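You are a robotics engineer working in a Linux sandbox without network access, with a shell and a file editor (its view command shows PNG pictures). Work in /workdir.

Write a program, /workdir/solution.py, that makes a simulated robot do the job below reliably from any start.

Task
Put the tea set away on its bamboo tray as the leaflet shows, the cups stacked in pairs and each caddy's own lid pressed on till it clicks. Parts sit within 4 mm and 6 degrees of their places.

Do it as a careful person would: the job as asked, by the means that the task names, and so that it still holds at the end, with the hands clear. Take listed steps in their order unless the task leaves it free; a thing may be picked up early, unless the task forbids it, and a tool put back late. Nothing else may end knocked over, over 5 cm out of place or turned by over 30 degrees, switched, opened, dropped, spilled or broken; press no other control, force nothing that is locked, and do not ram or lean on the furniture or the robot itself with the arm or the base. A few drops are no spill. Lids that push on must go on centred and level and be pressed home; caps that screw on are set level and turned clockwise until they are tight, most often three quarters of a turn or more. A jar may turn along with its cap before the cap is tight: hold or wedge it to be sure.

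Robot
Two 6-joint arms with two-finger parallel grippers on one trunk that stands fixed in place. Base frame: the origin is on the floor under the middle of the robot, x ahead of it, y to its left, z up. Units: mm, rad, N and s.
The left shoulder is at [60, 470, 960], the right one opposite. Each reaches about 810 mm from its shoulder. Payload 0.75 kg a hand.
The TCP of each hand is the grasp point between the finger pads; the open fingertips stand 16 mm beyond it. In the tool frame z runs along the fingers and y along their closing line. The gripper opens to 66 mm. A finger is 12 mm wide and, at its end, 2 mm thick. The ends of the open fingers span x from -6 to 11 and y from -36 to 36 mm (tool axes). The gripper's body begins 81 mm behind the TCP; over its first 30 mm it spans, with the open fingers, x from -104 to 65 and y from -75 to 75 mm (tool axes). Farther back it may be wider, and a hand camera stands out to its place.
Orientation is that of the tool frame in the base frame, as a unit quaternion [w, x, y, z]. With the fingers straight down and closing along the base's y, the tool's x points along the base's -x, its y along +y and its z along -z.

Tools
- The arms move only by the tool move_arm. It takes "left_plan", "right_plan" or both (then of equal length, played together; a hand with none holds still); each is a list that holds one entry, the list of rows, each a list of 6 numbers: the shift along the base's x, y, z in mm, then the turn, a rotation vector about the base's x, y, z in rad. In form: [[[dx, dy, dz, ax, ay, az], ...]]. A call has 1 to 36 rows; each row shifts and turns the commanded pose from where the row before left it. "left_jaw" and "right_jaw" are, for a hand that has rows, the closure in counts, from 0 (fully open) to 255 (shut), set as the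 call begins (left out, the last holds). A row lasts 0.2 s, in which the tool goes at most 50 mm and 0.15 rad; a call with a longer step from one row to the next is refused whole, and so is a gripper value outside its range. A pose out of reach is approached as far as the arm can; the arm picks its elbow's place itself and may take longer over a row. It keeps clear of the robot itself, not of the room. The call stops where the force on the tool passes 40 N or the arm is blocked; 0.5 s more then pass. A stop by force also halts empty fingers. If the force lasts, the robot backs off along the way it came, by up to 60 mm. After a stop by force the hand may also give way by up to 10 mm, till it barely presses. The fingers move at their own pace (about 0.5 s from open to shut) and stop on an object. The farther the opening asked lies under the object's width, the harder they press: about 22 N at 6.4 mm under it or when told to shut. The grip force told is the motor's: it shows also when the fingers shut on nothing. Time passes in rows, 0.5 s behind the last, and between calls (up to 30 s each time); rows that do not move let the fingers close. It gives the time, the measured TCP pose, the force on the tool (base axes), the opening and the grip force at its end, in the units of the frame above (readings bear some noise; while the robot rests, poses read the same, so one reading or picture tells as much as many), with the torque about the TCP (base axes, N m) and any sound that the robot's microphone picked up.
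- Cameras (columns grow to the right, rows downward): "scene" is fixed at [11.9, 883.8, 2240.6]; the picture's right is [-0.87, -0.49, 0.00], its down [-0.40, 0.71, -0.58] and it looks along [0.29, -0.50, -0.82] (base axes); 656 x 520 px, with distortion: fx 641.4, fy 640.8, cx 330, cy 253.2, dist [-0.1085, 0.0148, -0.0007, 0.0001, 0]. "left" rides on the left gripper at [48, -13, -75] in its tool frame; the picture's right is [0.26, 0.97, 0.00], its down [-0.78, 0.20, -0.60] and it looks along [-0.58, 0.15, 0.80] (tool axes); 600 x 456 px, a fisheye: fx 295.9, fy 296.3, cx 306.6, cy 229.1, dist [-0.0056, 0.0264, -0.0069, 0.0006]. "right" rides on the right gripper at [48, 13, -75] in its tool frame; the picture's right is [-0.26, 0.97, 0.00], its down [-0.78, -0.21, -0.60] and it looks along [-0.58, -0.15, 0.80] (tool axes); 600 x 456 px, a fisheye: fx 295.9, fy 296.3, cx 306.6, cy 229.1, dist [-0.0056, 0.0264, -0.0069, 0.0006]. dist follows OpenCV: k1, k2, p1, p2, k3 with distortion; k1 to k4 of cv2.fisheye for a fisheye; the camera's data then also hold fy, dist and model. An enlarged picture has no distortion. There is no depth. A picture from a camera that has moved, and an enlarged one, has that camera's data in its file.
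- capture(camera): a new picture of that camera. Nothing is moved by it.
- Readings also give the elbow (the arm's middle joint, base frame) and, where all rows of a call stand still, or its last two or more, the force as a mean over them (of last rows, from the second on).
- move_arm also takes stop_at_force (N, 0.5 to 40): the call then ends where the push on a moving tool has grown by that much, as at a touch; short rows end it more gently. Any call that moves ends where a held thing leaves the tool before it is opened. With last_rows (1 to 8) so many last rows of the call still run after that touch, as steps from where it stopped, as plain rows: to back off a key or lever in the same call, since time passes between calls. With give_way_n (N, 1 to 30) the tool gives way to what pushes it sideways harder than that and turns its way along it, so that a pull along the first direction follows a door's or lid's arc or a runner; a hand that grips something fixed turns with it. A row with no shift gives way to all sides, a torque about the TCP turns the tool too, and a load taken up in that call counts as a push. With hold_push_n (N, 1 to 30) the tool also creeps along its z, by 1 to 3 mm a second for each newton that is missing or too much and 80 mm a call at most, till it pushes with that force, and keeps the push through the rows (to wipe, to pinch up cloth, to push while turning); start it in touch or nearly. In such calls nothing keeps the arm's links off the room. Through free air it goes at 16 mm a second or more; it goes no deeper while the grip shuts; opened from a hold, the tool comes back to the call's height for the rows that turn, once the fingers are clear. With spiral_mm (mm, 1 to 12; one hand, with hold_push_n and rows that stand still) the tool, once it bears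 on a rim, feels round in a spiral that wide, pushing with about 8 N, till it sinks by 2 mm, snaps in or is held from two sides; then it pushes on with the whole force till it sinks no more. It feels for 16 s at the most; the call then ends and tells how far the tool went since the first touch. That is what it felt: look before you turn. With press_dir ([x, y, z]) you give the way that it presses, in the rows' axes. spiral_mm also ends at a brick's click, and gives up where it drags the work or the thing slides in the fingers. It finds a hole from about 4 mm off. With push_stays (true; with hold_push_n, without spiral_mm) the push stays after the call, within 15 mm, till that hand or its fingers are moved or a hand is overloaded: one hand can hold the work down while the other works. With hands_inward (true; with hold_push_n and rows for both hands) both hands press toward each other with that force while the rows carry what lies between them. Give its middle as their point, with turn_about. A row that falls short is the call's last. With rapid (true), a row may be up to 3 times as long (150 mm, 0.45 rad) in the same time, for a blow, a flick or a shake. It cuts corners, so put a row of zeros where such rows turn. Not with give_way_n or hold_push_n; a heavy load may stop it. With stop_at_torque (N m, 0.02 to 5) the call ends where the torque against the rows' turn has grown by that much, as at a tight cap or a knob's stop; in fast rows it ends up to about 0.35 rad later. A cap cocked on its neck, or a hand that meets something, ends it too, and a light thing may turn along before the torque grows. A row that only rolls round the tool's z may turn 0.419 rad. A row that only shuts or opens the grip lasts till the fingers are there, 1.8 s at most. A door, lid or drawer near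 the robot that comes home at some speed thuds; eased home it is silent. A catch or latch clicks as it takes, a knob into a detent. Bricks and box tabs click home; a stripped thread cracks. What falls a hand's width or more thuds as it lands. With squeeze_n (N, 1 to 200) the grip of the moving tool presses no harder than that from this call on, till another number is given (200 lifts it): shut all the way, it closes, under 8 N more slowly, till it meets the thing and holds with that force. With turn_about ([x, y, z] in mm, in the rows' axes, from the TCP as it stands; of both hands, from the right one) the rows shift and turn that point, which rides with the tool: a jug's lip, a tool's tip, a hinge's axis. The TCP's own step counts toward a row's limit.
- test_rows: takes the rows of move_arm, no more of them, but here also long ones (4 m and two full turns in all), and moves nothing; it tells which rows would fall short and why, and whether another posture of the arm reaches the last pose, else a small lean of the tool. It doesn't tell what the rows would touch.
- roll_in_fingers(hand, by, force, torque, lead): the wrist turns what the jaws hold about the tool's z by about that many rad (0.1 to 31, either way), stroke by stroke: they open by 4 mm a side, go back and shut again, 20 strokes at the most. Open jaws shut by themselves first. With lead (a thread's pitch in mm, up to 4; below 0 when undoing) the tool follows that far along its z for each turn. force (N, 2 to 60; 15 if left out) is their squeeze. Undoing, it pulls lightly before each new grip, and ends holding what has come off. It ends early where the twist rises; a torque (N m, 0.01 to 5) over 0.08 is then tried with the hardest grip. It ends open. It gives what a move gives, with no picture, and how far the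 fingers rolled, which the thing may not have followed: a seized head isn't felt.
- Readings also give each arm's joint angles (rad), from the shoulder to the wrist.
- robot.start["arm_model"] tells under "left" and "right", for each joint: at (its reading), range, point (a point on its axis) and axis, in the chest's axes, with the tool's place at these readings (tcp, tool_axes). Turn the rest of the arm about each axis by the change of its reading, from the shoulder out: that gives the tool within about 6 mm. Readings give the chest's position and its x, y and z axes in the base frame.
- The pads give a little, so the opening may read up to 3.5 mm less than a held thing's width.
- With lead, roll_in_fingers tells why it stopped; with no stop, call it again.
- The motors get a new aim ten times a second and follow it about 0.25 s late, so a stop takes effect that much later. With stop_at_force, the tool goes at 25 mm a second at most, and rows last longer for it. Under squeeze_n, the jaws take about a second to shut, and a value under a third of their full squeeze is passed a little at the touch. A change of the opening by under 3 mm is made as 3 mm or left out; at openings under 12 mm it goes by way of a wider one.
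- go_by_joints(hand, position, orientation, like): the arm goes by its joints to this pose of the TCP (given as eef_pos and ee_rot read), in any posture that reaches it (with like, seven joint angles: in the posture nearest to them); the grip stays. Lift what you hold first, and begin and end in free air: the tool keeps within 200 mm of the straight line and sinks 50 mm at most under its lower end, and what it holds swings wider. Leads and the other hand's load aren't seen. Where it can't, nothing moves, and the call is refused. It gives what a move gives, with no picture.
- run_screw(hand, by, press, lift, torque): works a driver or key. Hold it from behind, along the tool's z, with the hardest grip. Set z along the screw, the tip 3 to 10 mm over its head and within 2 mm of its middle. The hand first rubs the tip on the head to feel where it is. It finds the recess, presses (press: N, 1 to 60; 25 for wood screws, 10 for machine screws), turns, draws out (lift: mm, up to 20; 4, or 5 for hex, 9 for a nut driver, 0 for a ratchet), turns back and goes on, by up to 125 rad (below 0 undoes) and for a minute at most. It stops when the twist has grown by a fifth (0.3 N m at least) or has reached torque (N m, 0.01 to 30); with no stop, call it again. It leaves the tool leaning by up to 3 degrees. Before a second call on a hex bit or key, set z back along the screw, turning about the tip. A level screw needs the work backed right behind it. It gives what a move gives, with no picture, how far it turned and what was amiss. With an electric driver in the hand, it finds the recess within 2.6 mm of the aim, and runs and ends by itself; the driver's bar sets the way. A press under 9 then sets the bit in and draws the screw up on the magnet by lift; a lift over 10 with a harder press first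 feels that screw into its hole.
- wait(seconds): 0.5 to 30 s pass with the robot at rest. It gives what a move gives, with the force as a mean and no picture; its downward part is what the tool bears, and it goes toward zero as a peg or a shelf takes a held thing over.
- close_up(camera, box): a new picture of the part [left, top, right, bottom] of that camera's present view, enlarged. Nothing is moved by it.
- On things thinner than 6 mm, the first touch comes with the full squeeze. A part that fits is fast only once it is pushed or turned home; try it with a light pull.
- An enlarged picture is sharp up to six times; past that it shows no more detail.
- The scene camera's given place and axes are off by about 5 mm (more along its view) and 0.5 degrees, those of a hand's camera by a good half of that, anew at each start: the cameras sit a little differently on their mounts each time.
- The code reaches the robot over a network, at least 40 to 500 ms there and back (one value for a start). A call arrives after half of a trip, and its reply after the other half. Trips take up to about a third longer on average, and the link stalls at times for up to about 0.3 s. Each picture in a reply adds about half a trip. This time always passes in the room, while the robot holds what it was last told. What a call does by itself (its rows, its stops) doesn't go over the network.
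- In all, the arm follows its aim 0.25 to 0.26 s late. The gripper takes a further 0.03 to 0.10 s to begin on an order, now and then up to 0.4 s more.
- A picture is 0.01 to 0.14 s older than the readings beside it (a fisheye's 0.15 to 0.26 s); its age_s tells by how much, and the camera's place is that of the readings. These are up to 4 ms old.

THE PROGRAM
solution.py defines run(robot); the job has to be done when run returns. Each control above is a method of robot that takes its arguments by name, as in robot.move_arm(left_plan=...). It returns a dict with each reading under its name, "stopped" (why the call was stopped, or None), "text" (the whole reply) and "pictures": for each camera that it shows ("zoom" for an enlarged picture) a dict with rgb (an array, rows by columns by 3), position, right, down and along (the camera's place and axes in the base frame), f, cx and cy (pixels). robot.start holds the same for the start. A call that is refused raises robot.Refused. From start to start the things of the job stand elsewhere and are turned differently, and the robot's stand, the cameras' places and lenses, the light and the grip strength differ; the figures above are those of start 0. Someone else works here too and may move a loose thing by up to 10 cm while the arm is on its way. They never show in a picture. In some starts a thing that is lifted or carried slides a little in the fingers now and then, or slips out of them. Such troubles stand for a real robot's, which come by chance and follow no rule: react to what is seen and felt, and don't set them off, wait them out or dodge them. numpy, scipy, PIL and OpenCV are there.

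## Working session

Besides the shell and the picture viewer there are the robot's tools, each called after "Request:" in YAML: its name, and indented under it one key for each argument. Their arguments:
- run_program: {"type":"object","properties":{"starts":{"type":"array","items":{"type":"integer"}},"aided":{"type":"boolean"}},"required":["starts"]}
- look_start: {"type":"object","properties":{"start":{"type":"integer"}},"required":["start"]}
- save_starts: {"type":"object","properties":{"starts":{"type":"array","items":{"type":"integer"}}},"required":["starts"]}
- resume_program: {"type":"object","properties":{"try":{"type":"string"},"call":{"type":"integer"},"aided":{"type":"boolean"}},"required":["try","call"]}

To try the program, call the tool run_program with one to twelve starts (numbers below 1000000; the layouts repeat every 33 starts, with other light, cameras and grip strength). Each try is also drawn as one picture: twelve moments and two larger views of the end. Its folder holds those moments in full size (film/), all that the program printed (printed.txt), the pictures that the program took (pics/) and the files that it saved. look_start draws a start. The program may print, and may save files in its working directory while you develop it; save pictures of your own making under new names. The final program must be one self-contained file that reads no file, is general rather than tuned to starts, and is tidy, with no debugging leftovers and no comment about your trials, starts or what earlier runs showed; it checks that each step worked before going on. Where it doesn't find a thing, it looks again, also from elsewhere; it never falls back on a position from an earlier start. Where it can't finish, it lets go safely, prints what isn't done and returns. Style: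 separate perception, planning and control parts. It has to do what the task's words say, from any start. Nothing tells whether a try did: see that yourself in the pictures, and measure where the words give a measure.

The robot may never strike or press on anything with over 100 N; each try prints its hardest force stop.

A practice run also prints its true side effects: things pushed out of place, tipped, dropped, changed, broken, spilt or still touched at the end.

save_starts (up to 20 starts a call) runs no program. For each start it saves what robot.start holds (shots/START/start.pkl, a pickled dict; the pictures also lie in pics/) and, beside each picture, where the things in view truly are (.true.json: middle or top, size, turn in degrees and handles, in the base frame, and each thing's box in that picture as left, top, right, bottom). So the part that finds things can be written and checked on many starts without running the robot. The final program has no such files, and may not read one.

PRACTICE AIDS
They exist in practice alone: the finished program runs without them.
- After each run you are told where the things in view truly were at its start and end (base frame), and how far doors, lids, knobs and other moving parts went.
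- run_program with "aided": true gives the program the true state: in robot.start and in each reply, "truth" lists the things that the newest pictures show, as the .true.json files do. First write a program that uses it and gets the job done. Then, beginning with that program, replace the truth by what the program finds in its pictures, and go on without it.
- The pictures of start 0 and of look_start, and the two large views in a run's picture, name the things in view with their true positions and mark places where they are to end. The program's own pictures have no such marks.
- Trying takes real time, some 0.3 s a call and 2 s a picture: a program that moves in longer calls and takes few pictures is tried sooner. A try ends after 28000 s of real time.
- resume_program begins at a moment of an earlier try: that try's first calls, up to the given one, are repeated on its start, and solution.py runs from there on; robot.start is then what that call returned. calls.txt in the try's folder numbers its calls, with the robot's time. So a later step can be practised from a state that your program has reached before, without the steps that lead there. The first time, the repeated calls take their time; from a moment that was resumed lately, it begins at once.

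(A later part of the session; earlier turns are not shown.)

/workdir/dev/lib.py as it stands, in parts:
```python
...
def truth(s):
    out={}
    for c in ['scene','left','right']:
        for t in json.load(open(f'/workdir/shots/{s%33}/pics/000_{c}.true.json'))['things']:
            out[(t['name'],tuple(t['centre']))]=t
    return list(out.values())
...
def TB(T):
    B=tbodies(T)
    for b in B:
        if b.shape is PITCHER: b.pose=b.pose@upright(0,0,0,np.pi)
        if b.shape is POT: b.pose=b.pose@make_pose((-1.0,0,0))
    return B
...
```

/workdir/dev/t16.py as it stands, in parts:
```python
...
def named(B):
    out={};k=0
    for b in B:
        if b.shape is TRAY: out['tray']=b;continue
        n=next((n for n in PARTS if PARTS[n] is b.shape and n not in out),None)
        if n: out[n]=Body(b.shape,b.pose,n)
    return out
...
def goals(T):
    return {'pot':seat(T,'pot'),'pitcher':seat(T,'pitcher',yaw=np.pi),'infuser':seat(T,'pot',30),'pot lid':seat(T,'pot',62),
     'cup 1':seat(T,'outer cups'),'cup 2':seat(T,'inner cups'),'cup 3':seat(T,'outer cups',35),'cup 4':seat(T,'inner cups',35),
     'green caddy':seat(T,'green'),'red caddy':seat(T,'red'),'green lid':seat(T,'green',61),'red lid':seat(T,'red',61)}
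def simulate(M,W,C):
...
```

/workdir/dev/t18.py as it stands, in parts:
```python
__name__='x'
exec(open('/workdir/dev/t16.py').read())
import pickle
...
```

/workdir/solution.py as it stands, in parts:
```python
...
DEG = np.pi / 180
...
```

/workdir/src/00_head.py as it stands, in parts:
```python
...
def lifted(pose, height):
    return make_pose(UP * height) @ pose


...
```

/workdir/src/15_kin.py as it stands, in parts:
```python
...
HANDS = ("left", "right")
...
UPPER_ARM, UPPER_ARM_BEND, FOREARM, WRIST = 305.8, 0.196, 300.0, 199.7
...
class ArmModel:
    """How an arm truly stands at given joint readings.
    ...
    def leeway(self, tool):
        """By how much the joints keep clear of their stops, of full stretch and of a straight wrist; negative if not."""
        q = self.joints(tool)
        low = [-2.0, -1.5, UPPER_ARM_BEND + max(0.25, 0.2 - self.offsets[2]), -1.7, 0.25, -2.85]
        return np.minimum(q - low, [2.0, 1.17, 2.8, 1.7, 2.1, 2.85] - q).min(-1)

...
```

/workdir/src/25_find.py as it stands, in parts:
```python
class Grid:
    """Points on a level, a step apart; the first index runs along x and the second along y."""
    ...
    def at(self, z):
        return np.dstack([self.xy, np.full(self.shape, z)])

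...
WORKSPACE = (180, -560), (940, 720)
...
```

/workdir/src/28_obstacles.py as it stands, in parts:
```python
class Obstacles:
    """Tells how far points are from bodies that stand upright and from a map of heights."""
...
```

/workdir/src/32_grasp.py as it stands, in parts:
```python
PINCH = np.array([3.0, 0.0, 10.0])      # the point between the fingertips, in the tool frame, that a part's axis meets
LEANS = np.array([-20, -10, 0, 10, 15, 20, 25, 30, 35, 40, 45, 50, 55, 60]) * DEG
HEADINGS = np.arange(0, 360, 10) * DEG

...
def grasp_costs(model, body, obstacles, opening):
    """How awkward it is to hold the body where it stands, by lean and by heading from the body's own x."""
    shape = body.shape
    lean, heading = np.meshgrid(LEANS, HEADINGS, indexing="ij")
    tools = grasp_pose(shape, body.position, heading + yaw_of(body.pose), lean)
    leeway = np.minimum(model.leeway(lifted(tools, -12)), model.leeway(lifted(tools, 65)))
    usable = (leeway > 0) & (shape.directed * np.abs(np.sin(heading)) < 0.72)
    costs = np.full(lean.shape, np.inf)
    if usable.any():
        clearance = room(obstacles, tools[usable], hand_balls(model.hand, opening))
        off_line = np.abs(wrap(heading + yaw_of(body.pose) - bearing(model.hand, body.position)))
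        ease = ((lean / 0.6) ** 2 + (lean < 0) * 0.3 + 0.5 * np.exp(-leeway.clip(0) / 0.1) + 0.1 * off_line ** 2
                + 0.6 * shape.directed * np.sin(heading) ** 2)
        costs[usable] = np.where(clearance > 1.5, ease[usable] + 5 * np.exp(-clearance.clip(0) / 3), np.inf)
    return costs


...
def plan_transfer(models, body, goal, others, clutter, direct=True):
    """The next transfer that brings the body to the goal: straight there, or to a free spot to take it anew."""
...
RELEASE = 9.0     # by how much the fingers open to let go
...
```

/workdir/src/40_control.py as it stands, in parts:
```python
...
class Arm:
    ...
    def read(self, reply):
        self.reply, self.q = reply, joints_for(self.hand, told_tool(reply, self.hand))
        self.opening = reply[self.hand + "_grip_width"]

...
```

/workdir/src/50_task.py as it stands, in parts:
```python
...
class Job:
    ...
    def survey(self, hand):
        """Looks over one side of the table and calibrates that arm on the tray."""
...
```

```bash
cd /workdir && python - <<'EOF'
s=open('src/15_kin.py').read()
s=s.replace("""        low = [-2.0, -1.5, UPPER_ARM_BEND + max(0.25, 0.2 - self.offsets[2]), -1.7, 0.25, -2.85]
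        return np.minimum(q - low, [2.0, 1.17, 2.8, 1.7, 2.1, 2.85] - q).min(-1)""","""        low = [-2.0, -1.5, UPPER_ARM_BEND + max(0.22, 0.2 - self.offsets[2]), -1.7, 0.14, -2.85]
        return (np.minimum(q - low, [2.0, 1.205, 2.8, 1.7, 2.1, 2.85] - q) * [1, 1.5, 0.5, 1, 0.5, 1]).min(-1)""")
open('src/15_kin.py','w').write(s)
s=open('src/32_grasp.py').read()
s=s.replace("model.leeway(lifted(tools, -12))","model.leeway(lifted(tools, -4))")
s=s.replace("45, 50, 55, 60]) * DEG","45, 50, 53, 56, 60]) * DEG").replace("HEADINGS = np.arange(0, 360, 10) * DEG","HEADINGS = np.arange(0, 360, 6) * DEG")
s=s.replace("< 0.72)","< 0.8)")
open('src/32_grasp.py','w').write(s)
EOF
cat > dev/t19.py <<'EOF'
__name__='x'
exec(open('/workdir/dev/t16.py').read())
M={h:ArmModel(h,np.eye(4)) for h in HANDS}
class FakeClutter(Clutter):
    def __init__(s,W):
        s.grid=g=Grid(*WORKSPACE,6); xy=g.xy
        P=np.array([b.position for b in W.values()])
        lo,hi=P.min(0)-10,P.max(0)+10
        s.inland=np.maximum(np.minimum(np.minimum(xy[...,0]-lo[0],hi[0]+30-xy[...,0]),np.minimum(xy[...,1]-lo[1],hi[1]+30-xy[...,1])),0)
    def clearance(s,p): return np.full(p.shape[:-1],100.)
STEPS=[['pot','pitcher'],['infuser'],['pot lid'],['cup 1','cup 2'],['cup 3','cup 4'],['green caddy','red caddy'],['green lid','red lid']]
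def sim(W):
    C=FakeClutter(W); G=goals(W['tray'].pose); out=[]
    for st in STEPS:
        if any(n not in W for n in st): out.append(str(st)+'?'); continue
        def pc(n,extra):
            O=Obstacles([b for k,b in W.items() if k not in st]+[W[k].at(G[k]) for k in extra],C)
            return min(grasp_costs(M[h],W[n].at(G[n]),O,W[n].shape.grip[1]+RELEASE).min() for h in HANDS)
        if len(st)==2 and pc(st[0],[])+pc(st[1],[st[0]])>pc(st[1],[])+pc(st[0],[st[1]]): st=st[::-1]
        for n in st:
            g=G[n]; txt=n.replace(' ','')[:3]+n[-1]+':'
            for hop in range(3):
                t=plan_transfer(M,W[n],g,[b for k,b in W.items() if k!=n],C)
                if t.hand is None: txt+='FAIL'; W[n]=W[n].at(g); break
                txt+='%s%d'%(t.hand[0],round(t.lean/DEG)); W[n]=W[n].at(t.goal)
                if np.linalg.norm(t.goal[:3,3]-g[:3,3])<1: break
            out.append(txt)
    return ' '.join(out)
for s in map(int,sys.argv[1:]):
    W=named(TB(truth(s))); print(s,sim(W),flush=True)
EOF
(python dev/t19.py $(seq 0 16) > /tmp/a.txt & python dev/t19.py $(seq 17 32) > /tmp/b.txt; wait); cat /tmp/a.txt /tmp/b.txt
```

```text
0 pott:l15l30 pitr:l0r15 infr:l35 potd:l35 cup1:l10 cup2:l20 cup3:l10 cup4:r10 redy:r0 grey:r15 gred:r0 redd:r0
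1 pott:l25 pitr:r20 infr:l25 potd:l25 cup1:l0 cup2:r10 cup3:r35 cup4:r10 redy:r0 grey:r0 gred:r0 redd:r10
2 pott:l0 pitr:l15 infr:l0 potd:l0 cup1:l10 cup2:r15 cup4:r15 cup3:r10 redy:r35 grey:r25 redd:l35 gred:r25
3 pott:l25 pitr:l0r25 infr:l20 potd:l25 cup1:l0 cup2:l10 cup3:l15 cup4:r25 grey:r15 redy:r15 gred:r15 redd:r0
4 pott:l15l25 pitr:l0 infr:l20 potd:l20 cup1:r15 cup2:r30 cup4:r30 cup3:r15 grey:l25 redy:r10l20 gred:r45 redd:r0l20
5 pott:l25 pitr:l10 infr:l25 potd:l25 cup1:l20 cup2:l10 cup3:l20 cup4:l15 redy:r20 grey:l25 gred:r30 redd:r20
6 pott:l20 pitr:l40 infr:l20 potd:r10l20 cup1:l0 cup2:l15 cup3:r0l0 cup4:r25 grey:r15 redy:r25 gred:r15 redd:r10
7 pott:l20 pitr:l40 infr:l15 potd:l20 cup1:l15 cup2:l10 cup3:l0 cup4:l15 redy:r30 grey:l30 gred:r20 redd:r10
8 pott:l10l15 pitr:l0r15 infr:l15 potd:l15 cup1:l0 cup2:l10 cup3:l20 cup4:r15 grey:l30 redy:r10 gred:r20 redd:r0
9 pott:l0r35 pitr:l0r15 infr:l35 potd:l35 cup1:l10 cup2:l20 cup3:l20 cup4:r15 redy:r0 grey:r10 gred:r10 redd:r30
10 pott:l0l25 pitr:r25 infr:l25 potd:r10 cup1:l10 cup2:r0 cup3:r10 cup4:r0 redy:r0 grey:r0 gred:r10 redd:r0
11 pott:l15 pitr:l0r20 infr:l10 potd:l15 cup1:l0 cup2:l10 cup3:l15 cup4:r15 redy:r0 grey:r10 redd:r0 gred:r10
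12 pott:l0l30 pitr:l0r10 infr:l30 potd:l30 cup1:l10 cup2:r10 cup3:r15 cup4:r10 redy:r0 grey:r0 redd:r0 gred:r0
13 pott:l30 pitr:l10 infr:l25 potd:l25 cup1:l0r45 cup2:FAIL cup3:l0r40 cup4:l35 grey:r20l25 redy:l40 gred:l40 redd:r0l15
14 pott:l25 pitr:l0r10 infr:l25 potd:l30 cup1:l10 cup2:r10 cup3:l10 cup4:r10 redy:r0 grey:r20 gred:r0 redd:r0
15 pott:l35 pitr:l0r15 infr:r30 potd:l35 cup1:l10 cup2:l25 cup3:r15 cup4:r10 redy:r0 grey:r0 redd:r0 gred:r0
16 pott:l0l30 pitr:r40 infr:l30 potd:l30 cup1:l10 cup2:r10 cup3:l10 cup4:r10 redy:r0 grey:r0 gred:r0 redd:r0
17 pott:l15 pitr:l40 infr:l15 potd:l15 cup1:l0 cup2:l10 cup3:l0 cup4:r15 grey:r30 redy:r0 gred:r0 redd:r0
18 pott:l20 pitr:l0r10 infr:l20 potd:l20 cup1:l0 cup2:l10 cup3:l10 cup4:r10 redy:r0 grey:r0 gred:r10 redd:r0
19 pott:l10 pitr:l30 infr:l10 potd:l10 cup1:l0 cup2:l0 cup3:l0 cup4:r35 redy:r15 grey:r25 gred:l10 redd:r15
20 pott:l20 pitr:l0r0 infr:l15 potd:l15 cup1:l0 cup2:l10 cup3:r15 cup4:r10 redy:r10 grey:r0 gred:r0 redd:r0
21 pott:l15 pitr:l35 infr:l15 potd:l15 cup1:l0 cup2:l10 cup3:r0l0 cup4:l15 grey:r10 redy:r10 gred:r10 redd:r0
22 pott:l40 pitr:l0r25 infr:l40 potd:l40 cup1:l15 cup2:r25 cup3:l15 cup4:r20 grey:r10 redy:r10 gred:r10 redd:r10
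23 pott:l10 pitr:l20 infr:l10 potd:l10 cup1:l0 cup2:l0 cup3:l0 cup4:r0l0 redy:r25 grey:l15 gred:r0l10 redd:r20
24 pott:l40 pitr:l0r15 infr:l35 potd:l35 cup2:l15 cup1:l10 cup4:r25 cup3:r10l15 grey:r15 redy:r0 gred:r10 redd:r0
25 pott:l20r20 pitr:r25 infr:l40 potd:l40 cup1:l15 cup2:r0 cup4:r0 cup3:r10 redy:r0 grey:r30 redd:r0 gred:r0
26 pott:l56l25 pitr:l10r25 infr:l25 potd:l25 cup1:l0 cup2:l15 cup4:r20 cup3:l10 grey:r10 redy:r10 gred:r10 redd:r0
27 pott:l10l15 pitr:l40 infr:l15 potd:l15 cup1:l0 cup2:l10 cup3:l10 cup4:r20 grey:r10 redy:r0 gred:r10 redd:r10
28 pott:l0 pitr:l0 infr:l0 potd:l30 cup1:l0 cup2:l0 cup3:l0 cup4:l0 redy:r30 grey:l20 gred:l25 redd:l0
29 pott:l20 pitr:l0r10 infr:l20 potd:l20 cup1:l0 cup2:l10 cup3:r25 cup4:r10 redy:r0 grey:r0 gred:r0 redd:r0
30 pott:l10l15 pitr:l0r25 infr:l15 potd:r15 cup1:l25 cup2:r0 cup3:r0 cup4:r0 redy:r15 grey:r10 gred:r10 redd:r20
31 pott:l10r25 pitr:l0r0 infr:r30 potd:l45 cup1:l15 cup2:r10 cup3:l20 cup4:r10 redy:r0 grey:r0 gred:r0 redd:r0
32 pott:l0r35 pitr:l25 infr:l50 potd:l50 cup1:l45 cup2:l25 cup3:r0l40 cup4:l35 grey:r35 redy:r35 gred:r35 redd:r30
```

```bash
cd /workdir && ls runs/008*/ | head; cat runs/008*/printed.txt | head -30; cat runs/011_start2/calls.txt | head -5; cat runs/011_start2/printed.txt | head -40; python - <<'EOF'
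import pickle
S=pickle.load(open('/workdir/runs/011_start2/survey.pkl','rb'))
print(S['raw'][3]); print(S['truth'][:3])
EOF
```

```text
calls.txt
film
film.png
log.pkl
pics
printed.txt
solution.py
1 3.2 s move_arm
2 5.2 s move_arm
3 5.7 s capture
4 8.9 s move_arm
5 9.3 s capture
21 [498.06005233  52.15424246] 1.7497290796521257
{'stopped': None, 'text': 'taken', 'taken': ''}
[{'name': 'bamboo tea tray', 'centre': [500.0, 45.0, 753.0], 'size': [254.0, 164.0, 26.0], 'yaw': 1.0, 'tilt': 0, 'foot_top_z': [740.0, 766.0]}, {'name': 'small clay pot', 'centre': [547.0, 292.0, 765.0], 'size': [101.0, 58.0, 50.0], 'yaw': 130.0, 'tilt': 0, 'foot_top_z': [740.0, 790.0]}, {'name': 'steel infuser', 'centre': [440.0, 354.0, 759.0], 'size': [48.0, 48.0, 39.0], 'yaw': -52.0, 'tilt': 0, 'foot_top_z': [740.0, 779.0]}]
```

```bash
cd /workdir && tail -25 runs/008*/solution.py; python - <<'EOF'
import pickle,glob
L=pickle.load(open(glob.glob('/workdir/runs/008*/log.pkl')[0],'rb'))
print(type(L),len(L))
for e in L[:12]:
    print({k:(v if not isinstance(v,dict) else '..') for k,v in e.items() if 'grip' in k or 'jaw' in k or k=='text'} if isinstance(e,dict) else [type(x) if not isinstance(x,(int,float,str)) else x for x in e])
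EOF
```

```text
    q=r[h+'_ee_rot']; return make_pose(r[h+'_eef_pos'],Rotation.from_quat([*q[1:],q[0]]).as_matrix())
def run(robot):
    cmd={h:make_pose(tool_pose(robot.start,h)[:3,3]+[0,0,8],hand_axes(0,0)) for h in HANDS}
    def goq(h,q,tag,still=2,pic=False,**kw):
        q0=joints_for(h,cmd[h]); T=tool_at(h,q); d=difference(T,cmd[h])
        n=int(max(1,np.ceil(np.linalg.norm(d[:3])/30),np.ceil(np.linalg.norm(d[3:])/0.1),np.ceil(np.abs(q-q0).max()/.1)))
        P=[cmd[h]]+[tool_at(h,q0+(q-q0)*(i+1)/n) for i in range(n)]
        rows=[difference(b,a).tolist() for a,b in zip(P[:-1],P[1:])]+[[0]*6]*still
        while rows:
            r=robot.move_arm(**{h+'_plan':[rows[:36]]},**kw); rows=rows[36:]
        cmd[h]=T
        LOG.append((tag,h,q,{k:v for k,v in r.items() if k not in('pictures','truth','text')},robot.capture(camera=h)['pictures'][h] if pic else None))
        if r['stopped']: print(r['stopped'])
    for h in HANDS:
        sg=1 if h=='left' else -1
        q=joints_for(h,make_pose((480,sg*250,900),hand_axes(-sg*.6,0.1)))
        for jaw in (0,60,120,180,255,0): goq(h,q,'jaw',still=5,pic=True,**{h+'_jaw':jaw})
    h='left'
    q=joints_for(h,make_pose((540,80,860),hand_axes(-.6,0.35)))
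    goq(h,q,'go')
    for j in range(6):
        for k,d in enumerate([1]*8+[-1]*14+[1]*6):
            q=q.copy(); q[j]+=d*[.0015,.003,.003,.004,.004,.004][j]
            goq(h,q,'j%d'%j,still=0)
    pickle.dump(LOG,open('log.pkl','wb'))
<class 'list'> 181
['jaw', 'left', <class 'numpy.ndarray'>, <class 'dict'>, <class 'dict'>]
['jaw', 'left', <class 'numpy.ndarray'>, <class 'dict'>, <class 'dict'>]
['jaw', 'left', <class 'numpy.ndarray'>, <class 'dict'>, <class 'dict'>]
['jaw', 'left', <class 'numpy.ndarray'>, <class 'dict'>, <class 'dict'>]
['jaw', 'left', <class 'numpy.ndarray'>, <class 'dict'>, <class 'dict'>]
['jaw', 'left', <class 'numpy.ndarray'>, <class 'dict'>, <class 'dict'>]
['jaw', 'right', <class 'numpy.ndarray'>, <class 'dict'>, <class 'dict'>]
['jaw', 'right', <class 'numpy.ndarray'>, <class 'dict'>, <class 'dict'>]
['jaw', 'right', <class 'numpy.ndarray'>, <class 'dict'>, <class 'dict'>]
['jaw', 'right', <class 'numpy.ndarray'>, <class 'dict'>, <class 'dict'>]
['jaw', 'right', <class 'numpy.ndarray'>, <class 'dict'>, <class 'dict'>]
['jaw', 'right', <class 'numpy.ndarray'>, <class 'dict'>, <class 'dict'>]
```

```bash
cd /workdir && python - <<'EOF'
import pickle,glob
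L=pickle.load(open(glob.glob('/workdir/runs/008*/log.pkl')[0],'rb'))
print([e[3][e[1]+'_grip_width'] for e in L[:12]]); print(L[0][3].keys())
EOF
```

```text
[66.0, 49.9, 34.9, 19.1, 0.0, 65.5, 66.0, 49.9, 34.9, 19.1, 0.0, 66.0]
dict_keys(['stopped', 'time', 'left_eef_pos', 'left_ee_rot', 'left_wrist_force', 'left_mean force', 'left_moment', 'left_grip_width', 'left_grasp_force', 'left_joint angles', 'left_elbow', 'right_eef_pos', 'right_ee_rot', 'right_wrist_force', 'right_mean force', 'right_moment', 'right_grip_width', 'right_grasp_force', 'right_joint angles', 'right_elbow', "left joints allow a turn about the tool's z of", 'chest position', 'chest axes'])
```

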